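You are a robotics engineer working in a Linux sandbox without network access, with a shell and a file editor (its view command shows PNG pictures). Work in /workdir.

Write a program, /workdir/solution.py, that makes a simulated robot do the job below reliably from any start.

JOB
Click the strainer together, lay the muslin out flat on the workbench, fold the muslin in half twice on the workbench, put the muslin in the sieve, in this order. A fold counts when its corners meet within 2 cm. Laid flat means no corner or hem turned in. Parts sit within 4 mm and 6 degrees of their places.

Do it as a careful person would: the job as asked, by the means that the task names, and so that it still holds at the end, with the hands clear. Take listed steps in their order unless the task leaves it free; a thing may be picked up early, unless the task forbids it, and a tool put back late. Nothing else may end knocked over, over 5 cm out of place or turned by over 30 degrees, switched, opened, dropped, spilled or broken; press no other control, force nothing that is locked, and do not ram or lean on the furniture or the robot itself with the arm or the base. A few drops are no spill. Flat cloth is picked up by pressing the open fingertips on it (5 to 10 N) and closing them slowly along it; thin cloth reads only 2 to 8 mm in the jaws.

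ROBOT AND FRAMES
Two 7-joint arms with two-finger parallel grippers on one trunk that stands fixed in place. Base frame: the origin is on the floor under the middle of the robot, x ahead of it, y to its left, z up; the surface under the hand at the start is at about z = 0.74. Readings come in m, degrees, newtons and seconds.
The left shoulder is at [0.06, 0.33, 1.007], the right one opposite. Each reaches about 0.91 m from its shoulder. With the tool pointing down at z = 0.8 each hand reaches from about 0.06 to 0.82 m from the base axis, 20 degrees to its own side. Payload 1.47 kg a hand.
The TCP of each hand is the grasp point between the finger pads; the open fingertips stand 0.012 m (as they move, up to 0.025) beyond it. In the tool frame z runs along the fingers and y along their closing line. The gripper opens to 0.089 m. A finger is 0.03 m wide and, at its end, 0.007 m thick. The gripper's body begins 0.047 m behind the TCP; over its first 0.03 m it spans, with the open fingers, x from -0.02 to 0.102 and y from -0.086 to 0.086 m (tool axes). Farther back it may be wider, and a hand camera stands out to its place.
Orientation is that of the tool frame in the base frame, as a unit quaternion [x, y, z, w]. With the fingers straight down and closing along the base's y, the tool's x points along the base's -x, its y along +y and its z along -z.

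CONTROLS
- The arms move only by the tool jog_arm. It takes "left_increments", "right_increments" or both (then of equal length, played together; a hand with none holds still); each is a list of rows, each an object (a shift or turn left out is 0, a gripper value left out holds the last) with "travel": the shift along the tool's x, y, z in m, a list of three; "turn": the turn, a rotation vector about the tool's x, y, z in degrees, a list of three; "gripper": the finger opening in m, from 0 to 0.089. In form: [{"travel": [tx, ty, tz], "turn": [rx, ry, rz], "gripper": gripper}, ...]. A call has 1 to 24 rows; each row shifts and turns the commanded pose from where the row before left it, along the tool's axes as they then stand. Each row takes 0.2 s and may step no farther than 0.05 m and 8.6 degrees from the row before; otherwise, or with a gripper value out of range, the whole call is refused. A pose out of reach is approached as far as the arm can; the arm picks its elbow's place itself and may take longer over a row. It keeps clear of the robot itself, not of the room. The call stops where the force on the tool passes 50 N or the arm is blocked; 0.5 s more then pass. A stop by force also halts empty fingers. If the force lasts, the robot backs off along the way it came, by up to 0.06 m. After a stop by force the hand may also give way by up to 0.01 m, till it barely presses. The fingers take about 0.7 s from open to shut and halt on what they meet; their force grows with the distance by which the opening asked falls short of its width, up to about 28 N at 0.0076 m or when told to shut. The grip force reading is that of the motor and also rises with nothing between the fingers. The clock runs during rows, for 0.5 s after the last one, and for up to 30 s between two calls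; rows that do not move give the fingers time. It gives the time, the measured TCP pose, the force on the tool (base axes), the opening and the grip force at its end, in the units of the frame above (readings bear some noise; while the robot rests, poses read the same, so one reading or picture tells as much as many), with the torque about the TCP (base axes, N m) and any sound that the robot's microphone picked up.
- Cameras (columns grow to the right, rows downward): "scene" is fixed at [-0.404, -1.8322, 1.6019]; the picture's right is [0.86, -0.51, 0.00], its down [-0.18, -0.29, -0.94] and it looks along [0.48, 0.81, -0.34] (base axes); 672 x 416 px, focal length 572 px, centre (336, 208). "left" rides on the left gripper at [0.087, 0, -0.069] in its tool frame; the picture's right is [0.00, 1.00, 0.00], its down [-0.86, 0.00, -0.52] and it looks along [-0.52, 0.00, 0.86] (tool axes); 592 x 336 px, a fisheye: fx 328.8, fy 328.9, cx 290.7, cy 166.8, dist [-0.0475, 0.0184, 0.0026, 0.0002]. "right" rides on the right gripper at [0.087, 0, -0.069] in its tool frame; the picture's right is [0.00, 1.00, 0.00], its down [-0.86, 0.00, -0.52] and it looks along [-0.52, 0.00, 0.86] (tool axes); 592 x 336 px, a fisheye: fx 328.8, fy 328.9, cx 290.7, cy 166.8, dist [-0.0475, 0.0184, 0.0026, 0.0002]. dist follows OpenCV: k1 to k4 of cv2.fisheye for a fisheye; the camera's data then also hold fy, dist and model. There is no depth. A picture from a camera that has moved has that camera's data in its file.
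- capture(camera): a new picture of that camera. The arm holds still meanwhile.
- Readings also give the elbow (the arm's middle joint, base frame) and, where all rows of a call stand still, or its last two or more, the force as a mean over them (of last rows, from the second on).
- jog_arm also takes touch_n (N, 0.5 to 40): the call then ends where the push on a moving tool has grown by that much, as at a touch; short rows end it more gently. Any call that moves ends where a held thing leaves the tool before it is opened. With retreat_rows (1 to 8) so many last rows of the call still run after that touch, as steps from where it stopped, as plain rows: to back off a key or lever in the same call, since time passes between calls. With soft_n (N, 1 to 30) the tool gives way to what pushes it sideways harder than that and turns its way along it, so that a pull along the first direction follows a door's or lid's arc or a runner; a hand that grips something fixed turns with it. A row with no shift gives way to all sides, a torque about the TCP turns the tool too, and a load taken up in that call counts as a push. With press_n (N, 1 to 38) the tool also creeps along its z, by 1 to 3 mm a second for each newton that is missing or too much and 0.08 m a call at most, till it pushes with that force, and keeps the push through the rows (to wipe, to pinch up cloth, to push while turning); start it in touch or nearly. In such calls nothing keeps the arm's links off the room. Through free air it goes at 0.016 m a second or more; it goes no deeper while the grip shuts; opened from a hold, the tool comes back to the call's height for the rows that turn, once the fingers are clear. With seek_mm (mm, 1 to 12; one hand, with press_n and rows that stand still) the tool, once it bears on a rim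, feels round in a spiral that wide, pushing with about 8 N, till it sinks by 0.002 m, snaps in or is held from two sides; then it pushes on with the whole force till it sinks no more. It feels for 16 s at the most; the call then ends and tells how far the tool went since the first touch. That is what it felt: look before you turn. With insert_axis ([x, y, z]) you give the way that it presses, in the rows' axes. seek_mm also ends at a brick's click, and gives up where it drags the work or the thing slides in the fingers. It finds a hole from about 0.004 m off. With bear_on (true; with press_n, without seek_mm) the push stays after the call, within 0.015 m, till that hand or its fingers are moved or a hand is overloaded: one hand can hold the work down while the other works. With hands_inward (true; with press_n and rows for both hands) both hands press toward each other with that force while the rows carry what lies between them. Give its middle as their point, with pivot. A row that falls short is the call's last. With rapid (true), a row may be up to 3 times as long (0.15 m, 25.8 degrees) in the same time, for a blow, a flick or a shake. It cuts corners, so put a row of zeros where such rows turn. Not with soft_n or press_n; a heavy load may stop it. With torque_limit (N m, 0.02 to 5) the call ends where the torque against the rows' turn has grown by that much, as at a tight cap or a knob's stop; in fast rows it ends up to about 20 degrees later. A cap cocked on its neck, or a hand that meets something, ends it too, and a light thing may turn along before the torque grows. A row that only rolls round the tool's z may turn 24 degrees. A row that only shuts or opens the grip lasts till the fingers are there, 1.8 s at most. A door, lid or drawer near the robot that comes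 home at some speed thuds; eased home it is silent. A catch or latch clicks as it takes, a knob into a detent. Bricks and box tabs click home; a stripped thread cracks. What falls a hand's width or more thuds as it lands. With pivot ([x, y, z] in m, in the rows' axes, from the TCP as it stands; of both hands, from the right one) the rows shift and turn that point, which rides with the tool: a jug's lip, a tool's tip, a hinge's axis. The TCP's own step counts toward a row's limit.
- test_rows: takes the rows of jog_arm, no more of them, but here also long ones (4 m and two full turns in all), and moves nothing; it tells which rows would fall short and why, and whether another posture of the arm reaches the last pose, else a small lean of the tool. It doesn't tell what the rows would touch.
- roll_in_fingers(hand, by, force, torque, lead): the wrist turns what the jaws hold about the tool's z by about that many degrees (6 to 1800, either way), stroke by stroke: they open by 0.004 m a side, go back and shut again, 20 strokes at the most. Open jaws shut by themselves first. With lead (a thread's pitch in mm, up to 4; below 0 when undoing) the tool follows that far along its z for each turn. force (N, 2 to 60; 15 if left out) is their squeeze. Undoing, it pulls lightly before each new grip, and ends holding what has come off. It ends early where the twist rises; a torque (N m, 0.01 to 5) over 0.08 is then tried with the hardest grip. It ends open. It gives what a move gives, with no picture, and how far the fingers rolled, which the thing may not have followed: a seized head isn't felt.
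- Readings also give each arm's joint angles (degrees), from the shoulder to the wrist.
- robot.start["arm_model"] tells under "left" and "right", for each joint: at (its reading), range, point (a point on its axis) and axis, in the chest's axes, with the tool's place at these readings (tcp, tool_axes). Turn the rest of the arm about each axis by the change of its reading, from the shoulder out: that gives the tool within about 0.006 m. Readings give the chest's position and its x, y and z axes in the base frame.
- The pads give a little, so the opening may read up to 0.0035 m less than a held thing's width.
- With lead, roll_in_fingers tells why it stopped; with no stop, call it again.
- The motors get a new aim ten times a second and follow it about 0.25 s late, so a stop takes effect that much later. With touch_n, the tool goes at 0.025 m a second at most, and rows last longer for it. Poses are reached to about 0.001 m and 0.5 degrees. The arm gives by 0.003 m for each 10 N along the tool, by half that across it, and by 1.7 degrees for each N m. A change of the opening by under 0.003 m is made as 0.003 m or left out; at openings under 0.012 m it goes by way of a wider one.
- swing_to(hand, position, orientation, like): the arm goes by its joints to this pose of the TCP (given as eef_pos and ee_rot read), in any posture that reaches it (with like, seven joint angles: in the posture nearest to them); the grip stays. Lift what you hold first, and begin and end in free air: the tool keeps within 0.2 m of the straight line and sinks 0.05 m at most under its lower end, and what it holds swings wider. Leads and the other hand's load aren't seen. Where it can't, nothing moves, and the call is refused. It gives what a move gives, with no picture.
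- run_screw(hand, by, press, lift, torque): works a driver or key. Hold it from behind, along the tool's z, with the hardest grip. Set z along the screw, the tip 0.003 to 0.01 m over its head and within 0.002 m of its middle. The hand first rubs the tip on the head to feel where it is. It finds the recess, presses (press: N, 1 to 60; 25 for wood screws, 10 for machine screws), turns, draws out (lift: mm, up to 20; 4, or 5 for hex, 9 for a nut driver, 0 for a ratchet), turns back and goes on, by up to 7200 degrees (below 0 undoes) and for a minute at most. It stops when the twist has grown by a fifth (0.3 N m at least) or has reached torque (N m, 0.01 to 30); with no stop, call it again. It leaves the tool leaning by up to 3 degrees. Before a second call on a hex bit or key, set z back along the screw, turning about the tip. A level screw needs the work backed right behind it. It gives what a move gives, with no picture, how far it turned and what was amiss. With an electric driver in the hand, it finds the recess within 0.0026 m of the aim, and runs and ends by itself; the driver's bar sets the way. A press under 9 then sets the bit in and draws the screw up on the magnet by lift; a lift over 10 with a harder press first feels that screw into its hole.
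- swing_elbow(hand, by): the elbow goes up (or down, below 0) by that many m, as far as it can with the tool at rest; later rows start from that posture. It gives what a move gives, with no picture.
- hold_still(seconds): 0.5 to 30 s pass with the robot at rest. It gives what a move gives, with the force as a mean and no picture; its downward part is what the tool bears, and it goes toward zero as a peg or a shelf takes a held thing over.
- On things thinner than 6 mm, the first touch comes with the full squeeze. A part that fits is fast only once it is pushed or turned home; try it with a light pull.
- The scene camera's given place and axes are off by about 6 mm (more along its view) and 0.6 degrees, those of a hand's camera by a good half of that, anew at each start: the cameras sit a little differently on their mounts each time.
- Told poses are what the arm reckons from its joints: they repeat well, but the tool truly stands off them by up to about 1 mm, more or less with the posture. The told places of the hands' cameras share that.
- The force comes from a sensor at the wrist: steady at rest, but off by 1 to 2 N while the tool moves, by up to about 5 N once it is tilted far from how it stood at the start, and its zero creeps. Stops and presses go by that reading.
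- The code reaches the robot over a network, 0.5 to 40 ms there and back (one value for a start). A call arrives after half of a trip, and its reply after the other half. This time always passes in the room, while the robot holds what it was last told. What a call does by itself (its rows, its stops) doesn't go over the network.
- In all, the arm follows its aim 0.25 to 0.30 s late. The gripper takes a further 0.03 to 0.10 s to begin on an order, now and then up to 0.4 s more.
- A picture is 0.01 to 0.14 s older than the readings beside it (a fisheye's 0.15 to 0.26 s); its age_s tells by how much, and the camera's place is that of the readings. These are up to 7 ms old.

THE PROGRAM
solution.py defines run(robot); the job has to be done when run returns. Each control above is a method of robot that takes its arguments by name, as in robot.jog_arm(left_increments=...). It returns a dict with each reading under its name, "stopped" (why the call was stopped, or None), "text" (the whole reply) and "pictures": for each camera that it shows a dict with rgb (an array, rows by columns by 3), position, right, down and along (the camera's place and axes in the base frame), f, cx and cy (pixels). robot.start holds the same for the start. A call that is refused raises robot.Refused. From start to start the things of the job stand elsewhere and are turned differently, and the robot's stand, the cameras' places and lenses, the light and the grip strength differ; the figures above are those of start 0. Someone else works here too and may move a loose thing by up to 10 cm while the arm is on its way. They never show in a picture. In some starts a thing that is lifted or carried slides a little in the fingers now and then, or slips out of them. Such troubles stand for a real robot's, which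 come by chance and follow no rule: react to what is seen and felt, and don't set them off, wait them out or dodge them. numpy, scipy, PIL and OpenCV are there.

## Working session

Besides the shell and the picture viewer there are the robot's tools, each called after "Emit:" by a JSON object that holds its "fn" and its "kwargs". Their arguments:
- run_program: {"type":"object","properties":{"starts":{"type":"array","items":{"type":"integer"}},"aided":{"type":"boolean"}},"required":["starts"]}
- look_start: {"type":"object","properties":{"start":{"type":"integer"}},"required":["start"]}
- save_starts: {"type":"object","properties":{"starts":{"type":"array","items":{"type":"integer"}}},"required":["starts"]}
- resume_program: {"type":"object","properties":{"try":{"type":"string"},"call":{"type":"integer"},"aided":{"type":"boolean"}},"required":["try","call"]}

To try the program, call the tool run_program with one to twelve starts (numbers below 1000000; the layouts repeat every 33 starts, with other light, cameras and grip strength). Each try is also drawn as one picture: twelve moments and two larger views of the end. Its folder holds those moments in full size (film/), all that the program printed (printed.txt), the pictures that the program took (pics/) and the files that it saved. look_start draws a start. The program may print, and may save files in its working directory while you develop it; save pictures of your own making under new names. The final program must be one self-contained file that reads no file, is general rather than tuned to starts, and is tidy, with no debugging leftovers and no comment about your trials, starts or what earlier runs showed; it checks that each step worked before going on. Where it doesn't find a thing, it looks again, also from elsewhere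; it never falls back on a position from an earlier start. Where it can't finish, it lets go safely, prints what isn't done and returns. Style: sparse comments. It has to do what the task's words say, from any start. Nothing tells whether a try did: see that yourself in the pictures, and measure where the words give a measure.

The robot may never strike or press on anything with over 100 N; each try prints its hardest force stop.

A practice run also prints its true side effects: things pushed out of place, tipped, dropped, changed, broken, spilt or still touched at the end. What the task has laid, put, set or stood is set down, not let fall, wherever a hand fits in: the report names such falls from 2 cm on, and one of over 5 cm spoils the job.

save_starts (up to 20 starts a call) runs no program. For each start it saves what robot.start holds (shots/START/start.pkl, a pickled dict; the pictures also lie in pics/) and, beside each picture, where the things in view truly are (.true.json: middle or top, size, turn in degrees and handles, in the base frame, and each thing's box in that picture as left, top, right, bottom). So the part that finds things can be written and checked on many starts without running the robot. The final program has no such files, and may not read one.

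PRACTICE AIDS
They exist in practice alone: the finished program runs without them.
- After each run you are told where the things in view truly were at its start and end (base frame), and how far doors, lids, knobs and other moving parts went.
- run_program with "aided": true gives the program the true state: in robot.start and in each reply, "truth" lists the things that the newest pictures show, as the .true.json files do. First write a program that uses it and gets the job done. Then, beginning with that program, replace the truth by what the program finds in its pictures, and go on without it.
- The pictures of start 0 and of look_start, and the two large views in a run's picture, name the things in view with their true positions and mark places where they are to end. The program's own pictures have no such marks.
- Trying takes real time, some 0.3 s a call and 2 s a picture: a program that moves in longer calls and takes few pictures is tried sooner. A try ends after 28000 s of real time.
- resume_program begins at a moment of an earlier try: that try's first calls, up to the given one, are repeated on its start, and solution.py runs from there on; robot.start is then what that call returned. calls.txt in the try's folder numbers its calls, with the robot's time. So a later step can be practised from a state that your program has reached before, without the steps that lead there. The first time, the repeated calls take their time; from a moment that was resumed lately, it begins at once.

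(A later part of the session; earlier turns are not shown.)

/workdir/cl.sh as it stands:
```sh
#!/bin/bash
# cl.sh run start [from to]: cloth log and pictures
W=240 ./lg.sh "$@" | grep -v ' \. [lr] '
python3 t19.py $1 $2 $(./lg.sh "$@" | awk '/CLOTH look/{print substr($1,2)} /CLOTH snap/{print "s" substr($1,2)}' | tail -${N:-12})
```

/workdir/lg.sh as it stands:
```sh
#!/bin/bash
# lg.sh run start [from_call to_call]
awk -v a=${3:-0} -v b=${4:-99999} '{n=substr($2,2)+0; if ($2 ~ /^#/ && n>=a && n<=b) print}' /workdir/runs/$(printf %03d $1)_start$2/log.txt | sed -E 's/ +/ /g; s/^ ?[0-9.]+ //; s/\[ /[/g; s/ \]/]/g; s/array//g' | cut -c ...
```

```bash
cd /workdir; cat src/f_build.py
```

```text
# ---------------------------------------------------------------- the strainer

Move = namedtuple('Move', 'pick place goal socket')


def carried(pose, body, goal):
    """Where the hand is once the body that it holds has come to the goal."""
    T = goal.R @ body.R.T
    return Pose(goal.p + T @ (pose.p - body.p), T @ pose.R, pose.opening)


def riding(body, start, end):
    """Where the held body is once the hand has gone from start to end."""
    T = end.R @ start.R.T
    return Body(body.kind, end.p + T @ (body.p - start.p), T @ body.R)


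def holds(part, heights, width, depth, normal, yaws, pitches, slack=0.016):
    """Hand poses about points on the part's axis, with the fingertips so deep beyond them."""
    for height, yaw, pitch in lattice(heights, yaws, pitches):
        R = ori(yaw, pitch)
        sine, cosine = R[:, 0] @ normal, -R[:, 2] @ normal
        if cosine > (0.5 if normal is UP else 0.85):
            x = -0.012 * sine
            z = tip(width) - (depth - (0.015 - abs(x)) * abs(sine)) / cosine
            yield Pose(part.place([0, 0, height]) - R @ [x, 0, z], R, min(width + slack, OPEN))


def grasps(part):
    """Holds that are exact enough to put the part into its socket."""
    if part.tilt < 10:
        turns = range(0, 360, 15), (0, 12, 24, -12)
    else:
        turns = heading(part.axis) + np.array([0, 180]), (-24, -18, -10, 0, 15, 30, 45, 52, 58, 64)
    if part.kind is LEG:
        shape = ([0.052], 0.022, 0.018, part.axis) if part.tilt < 45 else ([0.048], 0.022, 0.0085, UP)
    else:
        shape = ([0.027], 0.015, 0.008, part.axis) if part.tilt < 70 else ([0.0125], 0.030, 0.009, UP)
    return list(holds(part, *shape, *turns))


def rough_grasps(part):
    """Holds that only serve to get a fallen part out of a tight place."""
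    across, pitches = heading(part.axis) + np.array([0, 180]), (-18, -10, 0, 15, 30)
    if part.kind is PLUG:
        return list(holds(part, [0.016], 0.034, 0.007, UP, across[0] + np.arange(0, 360, 30), pitches, 0.010))
    return [*holds(part, (0.020, 0.034, 0.048, 0.060, 0.072), 0.022, 0.005, UP, across, pitches, 0.009),
            *holds(part, [0.041], 0.082, 0.005, UP, across + 90, pitches)]


class Assembly:
    """The right hand brings the basin to the middle and watches it; the left one clicks the parts into it."""

    def __init__(self, rig, bench):
        self.rig, self.bench, self.arm = rig, bench, rig.left
        self.reference = None

    def run(self):
        bench = self.bench
        attempt(self.rig, self.fetch_basin, 4, lambda: bench.find_basin(self.rig.right, bench.basin.p))
        attempt(self.rig, lambda: self.locate_basin(calibrate=True), 3)
        for _ in range(16):
            if len(bench.filled) < len(SOCKETS):
                attempt(self.rig, self.next_part, 6, self.look_again)
        if len(bench.filled) < len(SOCKETS):
            raise Failed('not all parts are in')
        attempt(self.rig, self.locate_basin, 3)
        attempt(self.rig, self.mount_tray, 6, self.look_again)

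    def look_again(self):
        bench = self.bench
        for shift in np.roll((0, -0.14, 0.15), bench.searches):
            views = bench.survey(shift) + [self.rig.right.look()]
            views += [self.arm.look(look_pose(xyz(bench.basin.p, BENCH), 0.40, yaw, -10)) for yaw in (70, 180)]
            trays = [find_square(TRAY, views, foot, 'xyzuvw') for foot in (BOARD, BENCH + 0.045, BENCH + 0.08)]
            bench.tray = max(filter(None, trays), key=lambda tray: tray.match, default=bench.tray)
            if norm(bench.tray.p - bench.basin.p) > 0.2:
                bench.basin = find_square(BASIN, views[-3:], BENCH, 'xyw') or bench.basin
            bench.take_stock(views)
            if len(bench.parts) + len(bench.filled) == len(SOCKETS) and any(trays):
                break
            bench.searches += 1
        if norm(bench.tray.p - bench.basin.p) > 0.2:
            self.locate_basin()

    def locate_basin(self, calibrate=False):
        """Measures the basin from above and notes how the watching camera sees it there."""
        bench = self.bench
        before = self.rig.right.look(look_pose(bench.basin.p, 0.47, 270, -40))
        near = (find_square(BASIN, [before], BENCH, 'xyw') or bench.basin).p
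        basin = not calibrate and find_square(BASIN, self.arm.look_round(near, 0.20, (-85, 85)), BENCH, 'xyw')
        if basin:
            bench.basin = basin
        else:
            bench.find_basin(self.arm, near)
        self.reference = bench.basin, before
        check(bench.basin)  #D
        if norm(self.watched_basin().p - bench.basin.p) > 0.002:
            raise Failed('the basin does not stand still')

    def watched_basin(self):
        return follow(*self.reference, self.rig.right.look(), [self.bench.tray]) or self.bench.basin

    def room_for_basin(self):
        """How far toward the left hand the basin can slide."""
        bench = self.bench
        bench.map_obstacles(but=bench.basin)
        ahead = lattice(np.linspace(-0.115, 0.115, 24), [0.120, 0.130], [0.004])
        goal = np.array([bench.front + 0.135, min(bench.basin.p[1], 0.03), BENCH])
        while bench.overlap(ahead + goal)[-1] < 0 and goal[1] < 0.03:
            goal[1] += 0.005
        return Body(BASIN, goal, np.eye(3))

    def fetch_basin(self):
        goal = self.room_for_basin()
        park(self.arm)
        drag(self.rig.right, self.bench.basin, goal)
        self.bench.basin = goal

    def cost(self, pose):
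        lean, yaw = lean_and_yaw(pose.R)
        wrist = pose.p - pose.R[:, 2] * WRIST
        if norm(lean) > 74 or wrist[0] < 0.14 or wrist[1] < self.bench.basin.p[1] - 0.15:
            return np.inf
        strain = max(0, abs(wrap(yaw - self.arm.outward(pose.p))) - 110)
        return self.bench.tightness(pose) + 0.3 * norm(lean) + 0.012 * lean @ lean + 0.3 * strain

    def usable(self, poses):
        """The poses that the hand can take, with their costs, the easiest first."""
        rated = sorted(((self.cost(pose), pose) for pose in poses), key=lambda pair: pair[0])
        return [(cost, pose) for cost, pose in rated if cost < np.inf and self.arm.reaches(pose, raised(pose, 0.08))]

    def plan(self, part, picks, goals):
        """The easiest way within reach to bring the part to one of the goals, given as (cost, body, socket)."""
        options = []
        for cost, pick in picks[:60]:
            for extra, goal, socket in goals:
                place = carried(pick, part, goal)
                twist = np.diff([wrap(lean_and_yaw(pose.R)[1] - self.arm.outward(pose.p)) for pose in (pick, place)])[0]
                options.append((cost + extra + self.cost(place) + 0.08 * abs(twist), Move(pick, place, goal, socket)))
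        options.sort(key=lambda pair: pair[0])
        return next((m for cost, m in options if cost < np.inf and self.arm.reaches(m.place, raised(m.place, 0.08))), None)

    def plan_direct(self, part):
        places = self.bench.basin.place(SOCKETS)
        sockets = [0] if part.kind is PLUG else [i for i in (1, 3, 2, 4) if i not in self.bench.filled]
        upright = turn(swing(part.axis, UP)) @ part.R
        picks = self.usable(grasps(part)) if part.tilt < 100 else []
        for choice in [[i] for i in sockets] if part.tilt < 10 else [sockets]:
            goals = [(0, Body(part.kind, places[i], spin(a) @ upright), i) for i in choice for a in range(0, 360, 15)]
            if move := self.plan(part, picks, goals):
                return move
        return None

    def plan_by_way(self, part):
        """Puts the part down again, where and how it can then go straight in if that is possible."""
        tilt = max(t for t in part.kind.rests if t <= 90)
        spots = self.bench.free_spots(part.centre, 0.6 * part.kind.length)
        picks = self.usable(grasps(part))
        for spot in spots[:30:2] if picks else ():
            goals = [laid(part, spot, tilt, direction) for direction in range(0, 360, 30)]
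            goals = [(self.cost(onward.pick), goal, None) for goal in goals if (onward := self.plan_direct(goal))]
            if move := self.plan(part, picks, goals):
                return move
        tilt = min(part.kind.rests, key=lambda rest: abs(rest - part.tilt))
        spots = sorted((p for p in spots if norm(p - part.centre) > 0.05), key=lambda p: abs(norm(p - self.arm.shoulder) - 0.6))
        goals = [laid(part, spot, tilt, direction) for spot in spots[:3] for direction in range(0, 360, 45)]
        goals = [(-10 * len(self.usable(grasps(goal))), goal, None) for goal in goals]
        return self.plan(part, picks or self.usable(rough_grasps(part)), goals)

    def plan_part(self, part, planners):
        self.bench.map_obstacles(but=part)
        return next(filter(None, (planner(part) for planner in planners)), None)

    def choose_part(self):
        bench = self.bench
        queue = sorted(bench.parts, key=lambda part: (part.tilt > 10, part.kind is LEG, norm(part.p - bench.basin.p)))
        planners = self.plan_direct, self.plan_by_way
        return next((part for planner in planners for part in queue if self.plan_part(part, [planner])), None)

    def next_part(self):
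        bench, arm = self.bench, self.arm
        if self.room_for_basin().p[1] > bench.basin.p[1] + 0.04:
            self.fetch_basin()
            self.locate_basin()
        guess = self.choose_part()
        if guess is None:
            raise Failed('no further part is seen within reach')
        arm.loosen()
        part = refit_part(guess, arm.look_round(guess.centre, 0.15, (-80, 80)), [bench.tray], bench.supports(guess))
        if part is None:
            raise Failed(f'the {guess.kind.name} is not where it was seen')
        check(part)  #D
        bench.parts[bench.parts.index(guess)] = part
        gaps = norm((bench.basin.place(SOCKETS) - part.p)[:, :2])
        if gaps.min() < 0.004 and part.tilt < 10 and (part.kind is LEG) == (gaps.argmin() > 0):
            bench.parts.remove(part)
            self.push_on(xyz(part.p, BENCH + SOCKETS[0, 2] + part.kind.length))
            return bench.filled.add(gaps.argmin())
        move = self.plan_part(part, [self.plan_direct, self.plan_by_way])
        if move is None:
            raise Failed(f'the {part.kind.name} cannot be gripped')
        log('plan', part.kind.name, move.socket, [(pose.p, round(norm(lean_and_yaw(pose.R)[0])), round(lean_and_yaw(pose.R)[1]), self.bench.tightness(pose)) for pose in move[:2]])  #D
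        move = self.pick(part, move, [bench.tray])
        bench.parts.remove(part)
        if move.socket is None:
            self.set_down(part, move)
            bench.parts.append(move.goal)
        else:
            self.insert(part, move)

    def pick(self, body, move, blockers):
        """Grips the body; gives the move as it is with the hold that was got."""
        arm, pose = self.arm, move.pick
        arm.travel(raised(pose, 0.07)._replace(opening=OPEN))
        seen = fit(body, [arm.look()], 'xy', (12, 5, 2.5), blockers)
        log('before pick', (seen.p - body.p) * 1000, seen.match)  #D
        if seen.match < 0.22 or norm(seen.p - body.p) > 0.006:
            raise Failed(f'the {body.kind.name} has moved')
        arm.grip(pose.opening)
        if arm.move(raised(pose, 0.05), pose, step=0.005, touch_n=6) and arm.p[2] > pose.p[2] + 0.005:
            arm.move(raised(pose, 0.07))
            raise Failed(f'the fingers met something over the {body.kind.name}')
        arm.grip(0)
        log('picked', arm.opening)  #D
        if not arm.holding:
            raise Failed(f'the {body.kind.name} is not in the fingers')
        pose = raised(pose, arm.p[2] - pose.p[2])
        return move._replace(pick=pose, place=carried(pose, body, move.goal))

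    def carry(self, body, move, above):
        """Carries the body gently: low, round tall things, and away from the edge of the bench."""
        bench, arm = self.bench, self.arm
        load = body.kind.points if body.kind is not TRAY else lattice(*[np.linspace(-0.112, 0.112, 12)] * 2, [0])
        load = np.r_[(body.place(load) - move.pick.p) @ move.pick.R, hand_points(0.02)]
        straight = arm.between(move.pick, move.place._replace(opening=None), 0.012)
        sideways = np.cross(UP, move.place.p - move.pick.p)
        sideways /= max(norm(sideways), 0.25)
        phase = np.linspace(0, np.pi, len(straight))
        ways = []
        for bow, skew in lattice(np.linspace(-0.15, 0.15, 11), np.linspace(-0.06, 0.06, 5)):
            aside = bow * np.sin(phase) + skew * np.sin(2 * phase)
            path = [pose._replace(p=pose.p + sideways * by) for pose, by in zip(straight, aside)]
            lift = np.array([max(bench.overlap(load @ pose.R.T + pose.p)[2] + 0.020, 0.015) for pose in path])
            places = np.array([pose.p for pose in path])
            brink = 1 + 6 * ramp(bench.front - places[:, 0], -0.16, -0.02) + 50 * ramp(bench.front - places[:, 0], -0.04, 0)
            lift[0], lift[-1] = max(lift[0], arm.p[2] - move.pick.p[2]), max(lift[-1], above)
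            lift = ndimage.maximum_filter1d(lift, 5, mode='nearest')
            ways.append((((lift + 0.01) * brink)[1:] @ norm(np.diff(places, axis=0)), list(map(raised, path, lift))))
        ways.sort(key=lambda way: way[0])
        path = next((path for _, path in ways if arm.reaches(*path[2:-2:2])), ways[0][1])
        log('carry', [(pose.p * 1000).round().astype(int).tolist() for pose in path[::4]])  #D
        try:
            arm.move(*path, raised(straight[-1], above), step=0.018)
        except Short:
            arm.unwind()
            arm.travel(raised(straight[-1], above))
        if not arm.holding:
            raise Failed(f'the {body.kind.name} slipped out')

    def release(self, pose):
        self.arm.grip(pose.opening)
        self.arm.move(raised(self.arm.pose, 0.075), step=0.025)

    def set_down(self, body, move):
        self.carry(body, move, 0.020)
        self.arm.move(raised(move.place, -0.004)._replace(opening=None), step=0.002, touch_n=3)
        self.release(move.place)

    def set_aside(self, move):
        """Takes the part away from its socket and stands it on the bench."""
        self.arm.move(raised(move.place, 0.052)._replace(opening=None), step=0.01)
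        for spot in self.bench.free_spots(np.array([0.58, 0.3, BENCH]), 0.035):
            goals = [(0, Body(move.goal.kind, xyz(spot, BENCH), spin(a) @ move.goal.R), None) for a in range(0, 360, 30)]
            if aside := self.plan(move.goal, [(0, move.place)], goals):
                return self.set_down(move.goal, aside)

    def bring(self, body, move, above):
        """Carries the body over its place on the basin, and follows the basin if that has shifted."""
        bench = self.bench
        for _ in range(3):
            self.carry(body, move, above)
            if body.kind is TRAY:
                bench.tray = riding(body, move.pick, self.arm.pose)
            basin = self.watched_basin()
            check(basin, 'watched at hover'), check(riding(body, move.pick, self.arm.pose), 'in hand')  #D
            place = carried(move.place, bench.basin, basin)
            body, move = move.goal, Move(move.place, place, riding(move.goal, move.place, place), move.socket)
            bench.basin = basin
            bench.map_obstacles(but=bench.tray if body.kind is TRAY else None)
            if norm(move.place.p - move.pick.p) < 0.008:
                break
            above += 0.012
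        return move

    def insert(self, part, move):
        arm, rig = self.arm, self.rig
        move = self.bring(part, move, 0.052)
        seat = move.place._replace(opening=None)
        rig.snapped = False
        arm.move(raised(seat, 0.042 if part.kind is LEG else 0.026), step=0.01)
        arm.move(seat, step=0.004, touch_n=4)
        log('first stop', (arm.p - seat.p) * 1000)  #D
        for force, options in (9, {}), (18, {}), (18, {'seek_mm': 6}):
            if not rig.snapped:
                arm.press(force, 8, **options)
        log('pressed', (arm.p - seat.p) * 1000, rig.snapped)  #D
        if arm.p[2] > seat.p[2] + 0.004 and not rig.snapped:
            self.set_aside(move)
            raise Failed(f'the {part.kind.name} did not go in')
        self.release(move.place)
        if not rig.snapped:
            self.push_on(self.watched_basin().place(SOCKETS[move.socket]) + UP * part.kind.length)
        if not rig.snapped:
            raise Failed(f'the {part.kind.name} did not click')
        self.bench.filled.add(move.socket)

    def push_on(self, point):
        """Pushes a part home with the shut fingers and checks that its top is then at this point."""
        arm = self.arm
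        pose = arm.leaned(point, ori(self.bench.basin.yaw + 90), tip(0), 0.06)
        arm.travel(raised(pose, 0.04)._replace(opening=0))
        if touched := arm.move(raised(pose, -0.006), step=0.004, touch_n=4):
            arm.press(22, 8)
        proud = arm.p[2] - pose.p[2]
        log('push_on', touched, round(proud, 4), self.rig.snapped)  #D
        arm.move(raised(arm.pose, 0.055), step=0.015)
        if not touched or abs(proud) > 0.004:
            raise Failed('a part is not home')

    def mount_tray(self):
        """The tray slips over the pegs of the legs; it is on when it stands square over the basin at its height."""
        bench, arm = self.bench, self.arm
        for _ in range(3):
            arm.loosen()
            views = arm.look_round(bench.tray.p, 0.24, (-85, 85))
            tray = bench.tray = find_square(TRAY, views, bench.tray.p[2], 'xyzuvw') or bench.tray
            bench.basin = self.watched_basin()
            seat = Body(TRAY, bench.basin.p + UP * TRAY_SEAT, spin(tray.yaw - wrap(tray.yaw - bench.basin.yaw, 90)))
            check(tray), check(bench.basin)  #D
            if tray.match and norm(tray.place(SOCKETS) - seat.place(SOCKETS)).max() < 0.008:
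                return self.push_on(seat.p + UP * MESH)
            self.put_tray_on(tray)
        raise Failed('the tray is not on the legs')

    def put_tray_on(self, tray):
        bench, arm = self.bench, self.arm
        bench.map_obstacles(but=tray)
        picks = [Pose(tray.place(toward(a) * 0.11 + UP * 0.048), tray.R @ ori(a + flip, pitch), 0.03)
                 for a in range(0, 360, 90) for flip in (90, -90) for pitch in (0, 15)]
        goals = [(0, Body(TRAY, bench.basin.p + UP * TRAY_SEAT, spin(a) @ bench.basin.R), None) for a in range(0, 360, 90)]
        move = self.plan(tray, self.usable(picks), goals)
        if move is None:
            raise Failed('the tray cannot be gripped')
        move = self.bring(tray, self.pick(tray, move, []), 0.026)
        held = riding(move.goal, move.place, arm.pose)
        seen = fit(held, [arm.look(), self.rig.right.look()], reaches=(14, 7, 3, 2))
        check(seen, 'seen in hand')  #D
        if seen.match > 0.5 and norm(seen.place(SOCKETS) - held.place(SOCKETS)).max() > 0.004:
            held = seen
        seat = carried(arm.pose, held, move.goal)
        arm.move(raised(seat, 0.020), step=0.004)
        arm.move(seat, step=0.003, touch_n=5)
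        log('tray stop', (arm.p - seat.p) * 1000)  #D
        self.release(move.place)
        bench.tray = move.goal


def laid(part, spot, tilt, direction):
    """The part resting on the bench at this spot, turned no more than that takes."""
    goal = resting(part.kind, spot, tilt, direction, BENCH + 0.001)
    level = turn(np.cross(UP, toward(heading(part.axis))) * (tilt - part.tilt))
    return Body(part.kind, goal.p, spin(direction - heading(part.axis)) @ level @ part.R)


def park(arm):
    arm.travel(Pose(np.array([0.36, arm.shoulder[1] * 1.3, BENCH + 0.26]), ori(180), OPEN))


def drag(arm, body, goal):
    """Slides the basin, or the tray with all that is under it, over the bench by its right wall."""
    yaw = wrap(body.yaw, 90)
    body = Body(body.kind, body.p, spin(yaw))
    wall = body.kind.points[-1] * [0, -1, 1] + [0, 0.002, 0.008]
    for pitch in (0, 15, -15):
        hold = Pose(body.place(wall), ori(180 + yaw, pitch), 0.036)
        if arm.reaches(hold, carried(hold, body, goal)):
            break
    arm.travel(raised(hold, 0.09)._replace(opening=OPEN))
    seen = fit(body, [arm.look()], 'xy', (12, 5, 2.5))
    log('before drag', (seen.p - body.p) * 1000, seen.match)  #D
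    if seen.match < 0.25 or norm(seen.p - body.p) > 0.008:
        raise Failed(f'the {body.kind.name} has moved')
    arm.move(raised(hold, 0.026))
    if arm.move(hold, step=0.005, touch_n=6):
        raise Failed(f'the fingers met the {body.kind.name}')
    arm.grip(0)
    if not arm.holding or arm.opening > 0.009:
        raise Failed(f'the wall of the {body.kind.name} is not in the fingers')
    arm.move(carried(hold, body, goal)._replace(opening=None), step=0.015)
    arm.grip(hold.opening)
    arm.move(raised(arm.pose, 0.08))


def let_go(rig):
    """Sets down whatever the hands hold, and lifts them clear."""
    for arm in rig.left, rig.right:
        if arm.holding:
            with suppress(Short):
                arm.move(raised(arm.pose, BENCH + 0.027 - arm.p[2]), step=0.005, touch_n=3)
        if arm.p[2] < BENCH + 0.19:
            arm.grip(min(OPEN, arm.opening + 0.014))
            try:
                arm.move(raised(arm.pose, 0.08), step=0.02)
            except Short:
                arm.unwind()


def attempt(rig, step, times, recover=None):
    """Does the step; after a failure it lets go, recovers and tries again."""
    for turn_number in range(times):
        try:
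            if turn_number:
                let_go(rig)
                recover and recover()
            return step()
        except Failed as trouble:
            if turn_number == times - 1:
                raise
            print(f'trying again: {trouble}')
```

```bash
cd /workdir; N=12 ./cl.sh 50 9 0 200 | cut -c1-220 | head -70
```

```text
#9 CHECK tray [0.37 0.025 0.84] err [0.4 1.1 0.] tilt 0/0 yaw 0.1 m 0.98
#12 before drag [0.8766 0.0143 0.] 0.7532467532467533
#25 CHECK tray [0.334 -0.35 0.84] err [-0.1 0.4 0.] tilt 0/0 yaw -0.3 m 0.97
#31 CLOTH look [0.594 -0.32] [0.24 0.229] yaw -76.8 area 0.329 [24. 45. 59. 73.] [[703, -225, 741], [667, -337, 741], [613, -439, 757], [478, -223, 741]] top 0.802 open 0.35 sides [118 117 255 225]
#31 STATE None
#31 corners [([614, -438], 130, 0.06), ([480, -226], -33, 0.07), ([680, -360], 105, 0.13), ([684, -226], -136, 0.27), ([474, -286], -10, 0.43)]
#31 pair inf
#44 CLOTH look [0.518 -0.039] [0.333 0.31] yaw 88.2 area 0.599 [63. 2. 167. 13.] [[644, -71, 741], [675, -130, 741], [356, -202, 741], [380, 134, 741]] top 0.777 open 0.61 sides [67 327 337 334]
#49 CLOTH look [0.517 -0.039] [0.334 0.308] yaw 88.5 area 0.597 [63. 2. 167. 13.] [[644, -71, 741], [675, -130, 741], [356, -202, 741], [380, 134, 741]] top 0.777 open 0.61 sides [67 327 337 334]
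#49 STATE None
#49 corners [([382, 132], -65, 0.07), ([360, -200], 44, 0.02), ([668, -122], -170, 0.06), ([644, -78], -150, 0.27)]
#49 pair 0.4807834961118855
#61 taut False 0.1587
#62 CLOTH snap [[511, -96, 880], [473, -148, 1055], [461, -57, 855], [485, 148, 1080]] top 1.094 open 0.17 sides [186 220 305 317]
#79 CLOTH look [0.341 -0.035] [0.29 0.214] yaw -90.0 area 0.345 [0. 116. 2. 86.] [[418, -93, 742], [220, -122, 700], [454, -46, 741], [203, 130, 711]] top 0.775 open 0.4 sides [204 249 308 311]
#84 CLOTH look [0.34 -0.03] [0.28 0.212] yaw -90.0 area 0.342 [0. 115. 0. 78.] [[418, -93, 742], [220, -122, 700], [454, -46, 741], [203, 130, 711]] top 0.775 open 0.4 sides [204 249 308 311]
#95 CLOTH look [0.366 -0.022] [0.332 0.261] yaw 89.1 area 0.440 [92. 11. 142. 2.] [[467, -92, 742], [235, -108, 741], [503, -46, 742], [243, 146, 747]] top 0.772 open 0.44 sides [233 275 323 327]
#95 STATE None
#95 corners [([240, 146], -64, 0.26), ([496, -44], -171, 0.01), ([234, -112], -41, 0.1), ([252, -186], 75, 0.06)]
#95 pair 0.37568684896084303
#101 PRINT trying again: the muslin is not in the fingers
#111 CLOTH look [0.295 -0.046] [0.307 0.269] yaw -39.4 area 0.412 [164. 8. 74. 6.] [[468, -76, 741], [245, -113, 741], [503, -42, 748], [258, 146, 752]] top 0.771 open 0.41 sides [226 268 309 306]
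#116 CLOTH look [0.317 -0.06] [0.258 0.255] yaw 49.8 area 0.385 [68. 113. 2. 10.] [[468, -76, 741], [245, -113, 741], [503, -42, 748], [258, 146, 752]] top 0.771 open 0.41 sides [226 268 309 306]
#127 CLOTH look [0.346 -0.048] [0.317 0.256] yaw -39.8 area 0.429 [155. 23. 78. 2.] [[518, -93, 741], [288, -104, 741], [555, -52, 742], [288, 137, 752]] top 0.771 open 0.44 sides [230 272 327 325]
#127 STATE None
#127 corners [([290, 132], -49, 0.29), ([548, -52], -177, 0.06), ([290, -106], -48, 0.35)]
#127 pair 0.487191810357258
#137 taut False 0.15799999999999997
#138 CLOTH snap [[479, 11, 830], [458, -109, 771], [480, -163, 1082], [478, 163, 1092]] top 1.104 open 0.11 sides [135 316 326 303]
#153 CLOTH look [0.433 0.014] [0.334 0.305] yaw 8.1 area 0.827 [4. 19. 7. 53.] [[569, 70, 741], [615, -110, 745], [289, -162, 741], [278, 148, 741]] top 0.76 open 0.81 sides [186 330 310 301]
#153 STATE None
#153 corners [([584, 136], -135, 0.02), ([292, -158], 52, 0.03), ([614, -108], 141, 0.09), ([268, 142], -52, 0.13)]
#153 pair 0.22837281377198493
#160 PRINT trying again: the muslin is not in the fingers
#172 CLOTH look [0.435 0.01] [0.332 0.303] yaw 6.9 area 0.781 [16. 16. 2. 47.] [[571, 69, 741], [617, -118, 744], [305, -161, 741], [283, 146, 744]] top 0.759 open 0.77 sides [193 315 308 298]
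#172 STATE None
#172 corners [([618, -118], 151, 0.16), ([306, -158], 58, 0.09), ([278, 144], -68, 0.06), ([584, 130], -139, 0.1)]
#172 pair 0.32033836084299566
#178 PRINT trying again: the muslin is not in the fingers
#188 CLOTH look [0.434 0.019] [0.327 0.308] yaw 9.8 area 0.774 [4. 24. 1. 58.] [[557, 77, 741], [621, -106, 747], [302, -163, 741], [290, 150, 755]] top 0.76 open 0.77 sides [194 324 314 277]
#188 STATE None
#188 corners [([620, -104], 149, 0.09), ([304, -160], 60, 0.03), ([274, 146], -58, 0.11), ([564, 140], -128, 0.03)]
#188 pair 0.21753518629099503
#194 PRINT trying again: the muslin is not in the fingers
```

View /workdir/tmp/a.png

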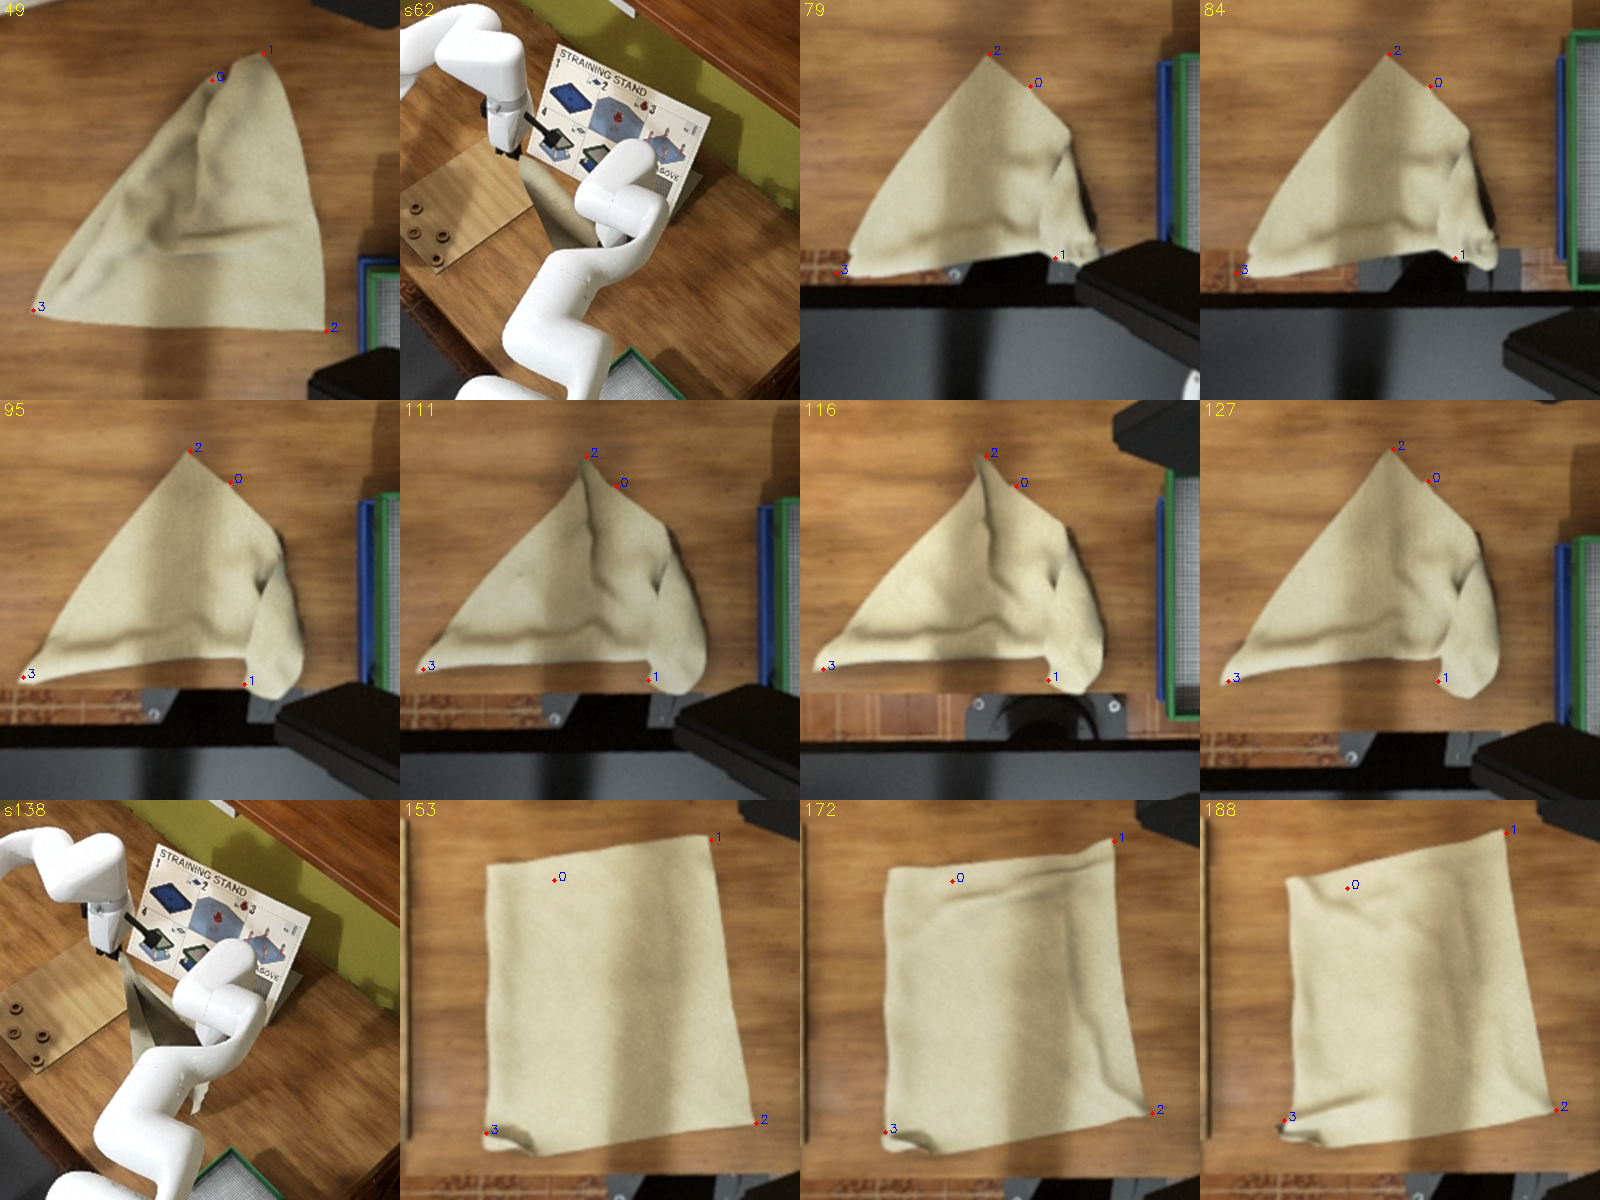

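```bash
cd /workdir; grep -l "left the tool" runs/*/log.txt | while read f; do echo $f $(grep "!!.*left the tool" $f | awk '{print $1}'); done; W=150 ./lg.sh 49 18 | grep -v CLOTH | head -90
```

```text
runs/011_start7/log.txt !!
runs/029_start7/log.txt !!
runs/030_start7/log.txt !!
runs/034_start1/log.txt 344.2
runs/035_start12/log.txt 195.9
runs/035_start20/log.txt 150.2
runs/035_start7/log.txt 330.8
runs/036_start12/log.txt 366.6 510.3 697.0
runs/036_start14/log.txt 253.4 790.4
runs/038_start2/log.txt 125.9
runs/038_start20/log.txt 604.4
runs/044_start18/log.txt 451.5
runs/050_start9/log.txt 1351.7
#3 . l [0.5694 0.1556 1.1321] [-24 7 28 92 38 81 -92] F [0.2, 0.4, 0.5] g 0.0888 0.0 
#3 . r [0.5701 -0.1709 1.1299] [-46 10 52 92 34 80 -91] F [-0.5, 0.3, 0.0] g 0.0888 0.0 
#4 . l [0.5704 0.1567 1.1307] [-24 7 28 92 38 81 -92] F [0.1, 0.3, 0.7] g 0.0888 0.1 
#4 . r [0.57 -0.1709 1.1311] [-46 10 52 92 34 80 -91] F [-0.4, 0.3, 0.1] g 0.0888 0.0 
#7 line up [-0.04 -0.011 0.] -1.4878675937652588
#8 . l [0.4767 0.1146 0.9204] [-8 4 36 122 -2 56 29] F [0.4, 0.5, 0.5] g 0.06 0.1 
#8 . r [0.4785 -0.1085 0.9207] [-28 6 57 121 -6 56 33] F [-0.3, 0.4, -0.1] g 0.06 0.1 
#9 . l [0.4765 0.1166 0.801] [-7 18 34 128 -17 38 39] F [0.0, 0.4, 0.6] g 0.06 0.0 
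#9 . r [0.4761 -0.1087 0.8007] [-20 23 49 127 -27 40 47] F [-0.1, 0.3, 0.2] g 0.06 0.1 
#10 . l [0.4772 0.1159 0.7748] [-5 22 32 128 -20 35 42] F [0.0, 0.2, 0.3] g 0.06 0.1 {'touch_n': 4}
#10 . r [0.4765 -0.1083 0.7748] [-17 27 45 127 -32 38 50] F [-0.5, 0.2, 0.3] g 0.06 0.0 {'touch_n': 4}
#11 . l [0.4779 0.1149 0.7623] [-4 24 30 128 -22 33 43] F [-0.2, 0.4, 1.2] g 0.06 0.2 {'touch_n': 1.5}
#12 . r [0.4765 -0.1082 0.7623] [-16 29 43 127 -33 36 51] F [-0.4, 0.1, 0.8] g 0.06 0.0 {'touch_n': 1.5}
#13 . l [0.4407 0.1058 0.7621] [-3 20 32 134 -21 30 44] F [0.4, 0.2, 2.9] g 0.06 0.3 {'press_n': 3}
#13 . r [0.4341 -0.117 0.7624] [-18 22 46 136 -31 32 53] F [0.2, 0.8, 3.0] g 0.06 0.7 {'press_n': 3}
#14 . l [0.4409 0.1063 0.8209] [-7 10 38 134 -10 38 36] F [-0.1, 0.7, 0.4] g 0.06 0.1 
#14 . r [0.4339 -0.1159 0.8202] [-27 12 56 136 -16 39 43] F [-0.4, -0.1, -0.3] g 0.06 0.1 
#15 . l [0.4405 0.1055 0.9305] [-9 -4 39 127 3 56 27] F [-0.1, 0.3, 0.8] g 0.06 0.0 
#15 . r [0.4344 -0.117 0.9309] [-30 -10 58 129 10 57 23] F [-0.6, 0.1, 0.1] g 0.06 0.0 
#16 . l [0.5707 0.1551 1.13] [-16 7 20 92 39 81 -92] F [0.2, 0.5, 0.1] g 0.0888 0.0 
#16 . r [0.5696 -0.1708 1.1301] [-30 7 33 92 37 82 -93] F [-0.2, 0.3, 0.1] g 0.0888 0.0 
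#19 line up [0.0023 0.0015 0.] 0.0
#19 fold [0.694 -0.009 0.74] 8
#20 . l [0.4685 0.1292 0.9443] [-23 -26 55 150 12 17 -66] F [0.0, 0.4, 0.4] g 0.0849 0.1 
#20 . r [0.4695 -0.1459 0.9443] [-31 -34 63 150 34 21 -84] F [-0.3, 0.1, 0.1] g 0.0849 0.2 
#21 . l [0.4063 0.1283 0.7486] [-80 -32 124 161 0 -21 -37] F [-0.4, 0.3, 0.6] g 0.0849 0.1 
#21 . r [0.4066 -0.1478 0.7487] [6 12 21 149 -120 21 53] F [-0.3, 0.4, 0.0] g 0.0849 0.1 
#22 . l [0.3675 0.1293 0.7694] [-59 -28 111 168 6 -17 -38] F [-0.2, 0.5, 0.7] g 0.0111 28.1 
#22 . r [0.3677 -0.1471 0.7695] [9 2 22 157 -112 19 50] F [-0.3, 0.2, 0.2] g 0.012 27.6 
#25 . l [0.6531 0.1292 0.7958] [-136 -56 139 73 37 73 -90] F [-0.2, 0.3, 0.3] g 0.0111 27.3 
#25 . r [0.6533 -0.1474 0.7947] [5 48 16 76 -10 65 -68] F [-0.3, 0.3, -0.2] g 0.012 27.5 
#26 . l [0.6836 0.1286 0.7762] [-142 -64 140 60 38 76 -89] F [-0.5, 0.3, 0.8] g 0.0111 27.1 
#26 . r [0.683 -0.1476 0.7752] [7 56 15 64 -11 69 -69] F [-0.4, 0.4, 0.2] g 0.012 27.3 
#29 . l [0.7133 0.1291 0.8142] [-152 -71 142 35 38 89 -84] F [0.1, 0.4, 0.2] g 0.0159 0.1 
#29 . r [0.7138 -0.1479 0.8139] [9 64 14 43 -11 82 -71] F [-0.4, 0.4, 0.0] g 0.0159 0.0 
#30 . l [0.6647 0.1286 0.8846] [-132 -46 134 77 33 71 -89] F [-0.3, 0.4, 0.5] g 0.0159 0.0 
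#30 . r [0.6642 -0.1469 0.8842] [5 37 16 80 -11 64 -67] F [-0.4, 0.4, 0.2] g 0.0159 0.2 
#31 . l [0.6646 0.1288 0.9303] [-132 -44 133 72 32 77 -88] F [-0.3, 0.4, 0.6] g 0.0159 0.0 
#31 . r [0.6642 -0.1467 0.9298] [5 35 17 76 -10 71 -68] F [-0.2, 0.4, 0.2] g 0.0159 0.0 
#32 . l [0.5695 0.1549 1.1299] [-136 -9 133 91 48 86 -97] F [-0.6, -0.2, 0.1] g 0.0888 0.1 
#32 . r [0.5699 -0.1711 1.131] [-22 7 24 92 38 82 -93] F [-0.2, 0.2, 0.0] g 0.0888 0.0 
#36 . r [0.6169 -0.0074 0.912] [22 38 12 74 -8 69 34] F [-0.4, 0.7, -0.2] g 0.0888 0.1 
#37 . r [0.6174 -0.0084 0.7918] [23 46 10 80 -9 55 35] F [-0.2, 0.5, 0.0] g 0.0888 0.0 
#38 . r [0.6178 -0.0086 0.7658] [23 48 10 81 -9 52 35] F [-0.7, 0.5, 0.3] g 0.0888 0.1 {'touch_n': 4}
#39 . r [0.618 -0.0083 0.7538] [23 49 10 81 -9 51 35] F [-0.6, 0.5, 0.9] g 0.0888 0.2 {'touch_n': 1.5}
#40 . r [0.588 -0.008 0.7535] [10 48 28 89 -27 49 -48] F [0.2, 1.0, 3.8] g 0.0891 1.2 {'press_n': 3}
#41 . r [0.5873 -0.0089 0.8126] [8 42 30 89 -24 56 -50] F [-0.3, 0.1, 0.2] g 0.0888 0.1 
#42 . l [0.5705 0.1556 1.1303] [-136 -9 133 91 48 87 -98] F [-0.3, 0.6, 0.5] g 0.0888 0.0 
#42 . r [0.5868 -0.0078 0.929] [8 34 32 81 -19 70 -54] F [-0.4, 0.5, -0.1] g 0.0888 0.0 
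#43 . l [0.5702 0.1556 1.1306] [-136 -9 133 91 48 87 -98] F [-0.2, 0.1, 0.5] g 0.0888 0.1 
#43 . r [0.5699 -0.1722 1.1313] [-34 7 38 92 37 81 -93] F [-0.3, 0.4, -0.2] g 0.0888 0.0 
#46 line up [-0.0581 -0.054 0.] 1.8125534057617188
#47 . r [0.5863 -0.0134 0.9117] [8 34 31 84 -18 67 -46] F [-0.5, 0.4, -0.3] g 0.0888 0.2 
#48 . r [0.5863 -0.013 0.7918] [8 44 29 90 -24 53 -43] F [-0.1, 0.2, -0.2] g 0.0888 0.0 
#49 . r [0.5866 -0.0144 0.7666] [9 46 28 90 -26 51 -42] F [-0.6, 0.5, 0.1] g 0.0888 0.1 {'touch_n': 4}
#50 . r [0.5867 -0.0127 0.7539] [10 47 27 90 -26 49 -41] F [-0.4, 0.2, 1.1] g 0.0888 0.4 {'touch_n': 1.5}
#51 . r [0.5293 -0.0672 0.7534] [2 35 29 112 -26 40 -43] F [0.7, 1.5, 3.4] g 0.0891 1.3 {'press_n': 3}
#52 . r [0.5283 -0.0684 0.8121] [-1 28 33 112 -21 46 -46] F [-0.1, 0.3, 0.1] g 0.0888 0.0 
#53 . l [0.5704 0.1561 1.1304] [-136 -9 133 91 48 87 -98] F [-0.4, 0.5, 0.6] g 0.0888 0.0 
#53 . r [0.5287 -0.0673 0.9299] [-4 18 37 105 -12 61 -52] F [-0.1, 0.2, -0.2] g 0.0888 0.1 
#54 . l [0.5704 0.1562 1.1304] [-136 -9 133 91 48 87 -98] F [-0.3, 0.4, 0.7] g 0.0888 0.0 
#54 . r [0.5707 -0.1704 1.1307] [-30 8 33 92 37 81 -93] F [0.1, 0.5, -0.2] g 0.0888 0.0 
#57 line up [-0.0041 -0.0004 0.] -1.5174140930175781
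#58 . r [0.5409 -0.0668 0.9121] [-1 21 34 103 -13 60 -54] F [-0.5, 0.7, 0.0] g 0.0888 0.0 
#59 . r [0.5413 -0.0671 0.7921] [1 32 30 109 -23 45 -48] F [-0.1, 0.6, 0.6] g 0.0888 0.1 
#60 . r [0.5405 -0.0672 0.766] [2 35 29 109 -24 42 -47] F [-0.2, 0.4, 0.3] g 0.0888 0.1 {'touch_n': 4}
#61 . r [0.5415 -0.0671 0.7541] [2 37 28 109 -25 41 -46] F [-0.1, 0.1, 0.7] g 0.0888 0.1 {'touch_n': 1.5}
#62 . r [0.5371 -0.068 0.7538] [3 36 28 110 -25 40 -44] F [0.6, 0.0, 3.1] g 0.0888 0.7 {'press_n': 3}
#63 . r [0.5366 -0.0679 0.8125] [0 29 32 110 -20 47 -47] F [-0.2, 0.3, -0.2] g 0.0888 0.1 
#64 . l [0.5706 0.1561 1.1304] [-135 -9 132 91 48 87 -98] F [0.0, 0.2, 0.5] g 0.0888 0.1 
#64 . r [0.5362 -0.0687 0.929] [-3 19 36 103 -12 62 -52] F [0.1, 0.1, -0.6] g 0.0888 0.0 
#65 . l [0.5701 0.1563 1.1305] [-135 -9 132 91 48 87 -98] F [-0.4, 0.2, 0.6] g 0.0888 0.2 
#65 . r [0.5706 -0.1691 1.1312] [-29 7 32 92 38 82 -93] F [-0.4, 0.4, 0.3] g 0.0888 0.0 
#68 line up [0.0009 0.0016 0.] -0.7588401436805725
#68 fold [0.6954 -0.067 0.74] 2
#69 . r [0.4686 -0.0723 0.9441] [-35 -30 73 142 19 22 -64] F [-0.6, 1.1, 0.1] g 0.0849 0.0 
#70 . r [0.4058 -0.0717 0.7489] [-76 -34 130 154 16 -14 -44] F [-0.1, 0.2, -0.1] g 0.0849 0.0 
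#71 . r [0.3681 -0.0716 0.7704] [-57 -31 118 159 20 -9 -42] F [0.7, 0.6, 2.3] g 0.0024 27.8 
#74 . r [0.6641 -0.0654 0.7874] [-133 -58 140 69 37 67 -84] F [-0.3, 0.3, 0.2] g 0.0021 27.7 
#75 . r [0.683 -0.0653 0.7771] [-136 -63 141 61 38 69 -84] F [-1.1, 0.6, 3.5] g 0.0021 28.1 
#78 . r [0.7114 -0.0672 0.8119] [-144 -68 141 43 37 79 -80] F [-0.2, 0.2, -0.1] g 0.0159 0.1 
#79 . r [0.665 -0.0683 0.883] [-131 -50 138 68 33 73 -82] F [-0.3, 0.3, -0.4] g 0.0159 0.0 
#80 . l [0.5696 0.156 1.1305] [-135 -9 132 91 48 87 -98] F [-0.1, 0.6, 0.4] g 0.0888 0.1 
#80 . r [0.6651 -0.0673 0.9308] [-132 -48 136 63 32 80 -81] F [-0.1, 0.6, 0.1] g 0.0159 0.1 
#81 . l [0.5696 0.156 1.13] [-135 -9 132 92 48 86 -97] F [-0.3, 0.1, 0.5] g 0.0888 0.1 
#81 . r [0.5704 -0.1711 1.1306] [-135 -10 130 91 48 88 -99] F [-0.3, 0.6, 0.0] g 0.0888 0.0 
#85 . r [0.6252 -0.0687 0.9208] [-116 -47 120 80 43 76 82] F [-0.3, 0.1, 0.2] g 0.0888 0.1 
#86 . r [0.6271 -0.0659 0.9124] [-116 -49 118 78 43 77 90] F [-0.3, 0.6, 0.2] g 0.0888 0.1 
#87 . r [0.6269 -0.0658 0.7927] [-117 -58 125 84 50 65 86] F [-0.2, 0.4, 0.0] g 0.0888 0.0 
#88 . r [0.6264 -0.0662 0.7661] [-118 -60 126 84 52 63 85] F [-0.2, 0.5, 0.1] g 0.0888 0.0 {'touch_n': 4}
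```

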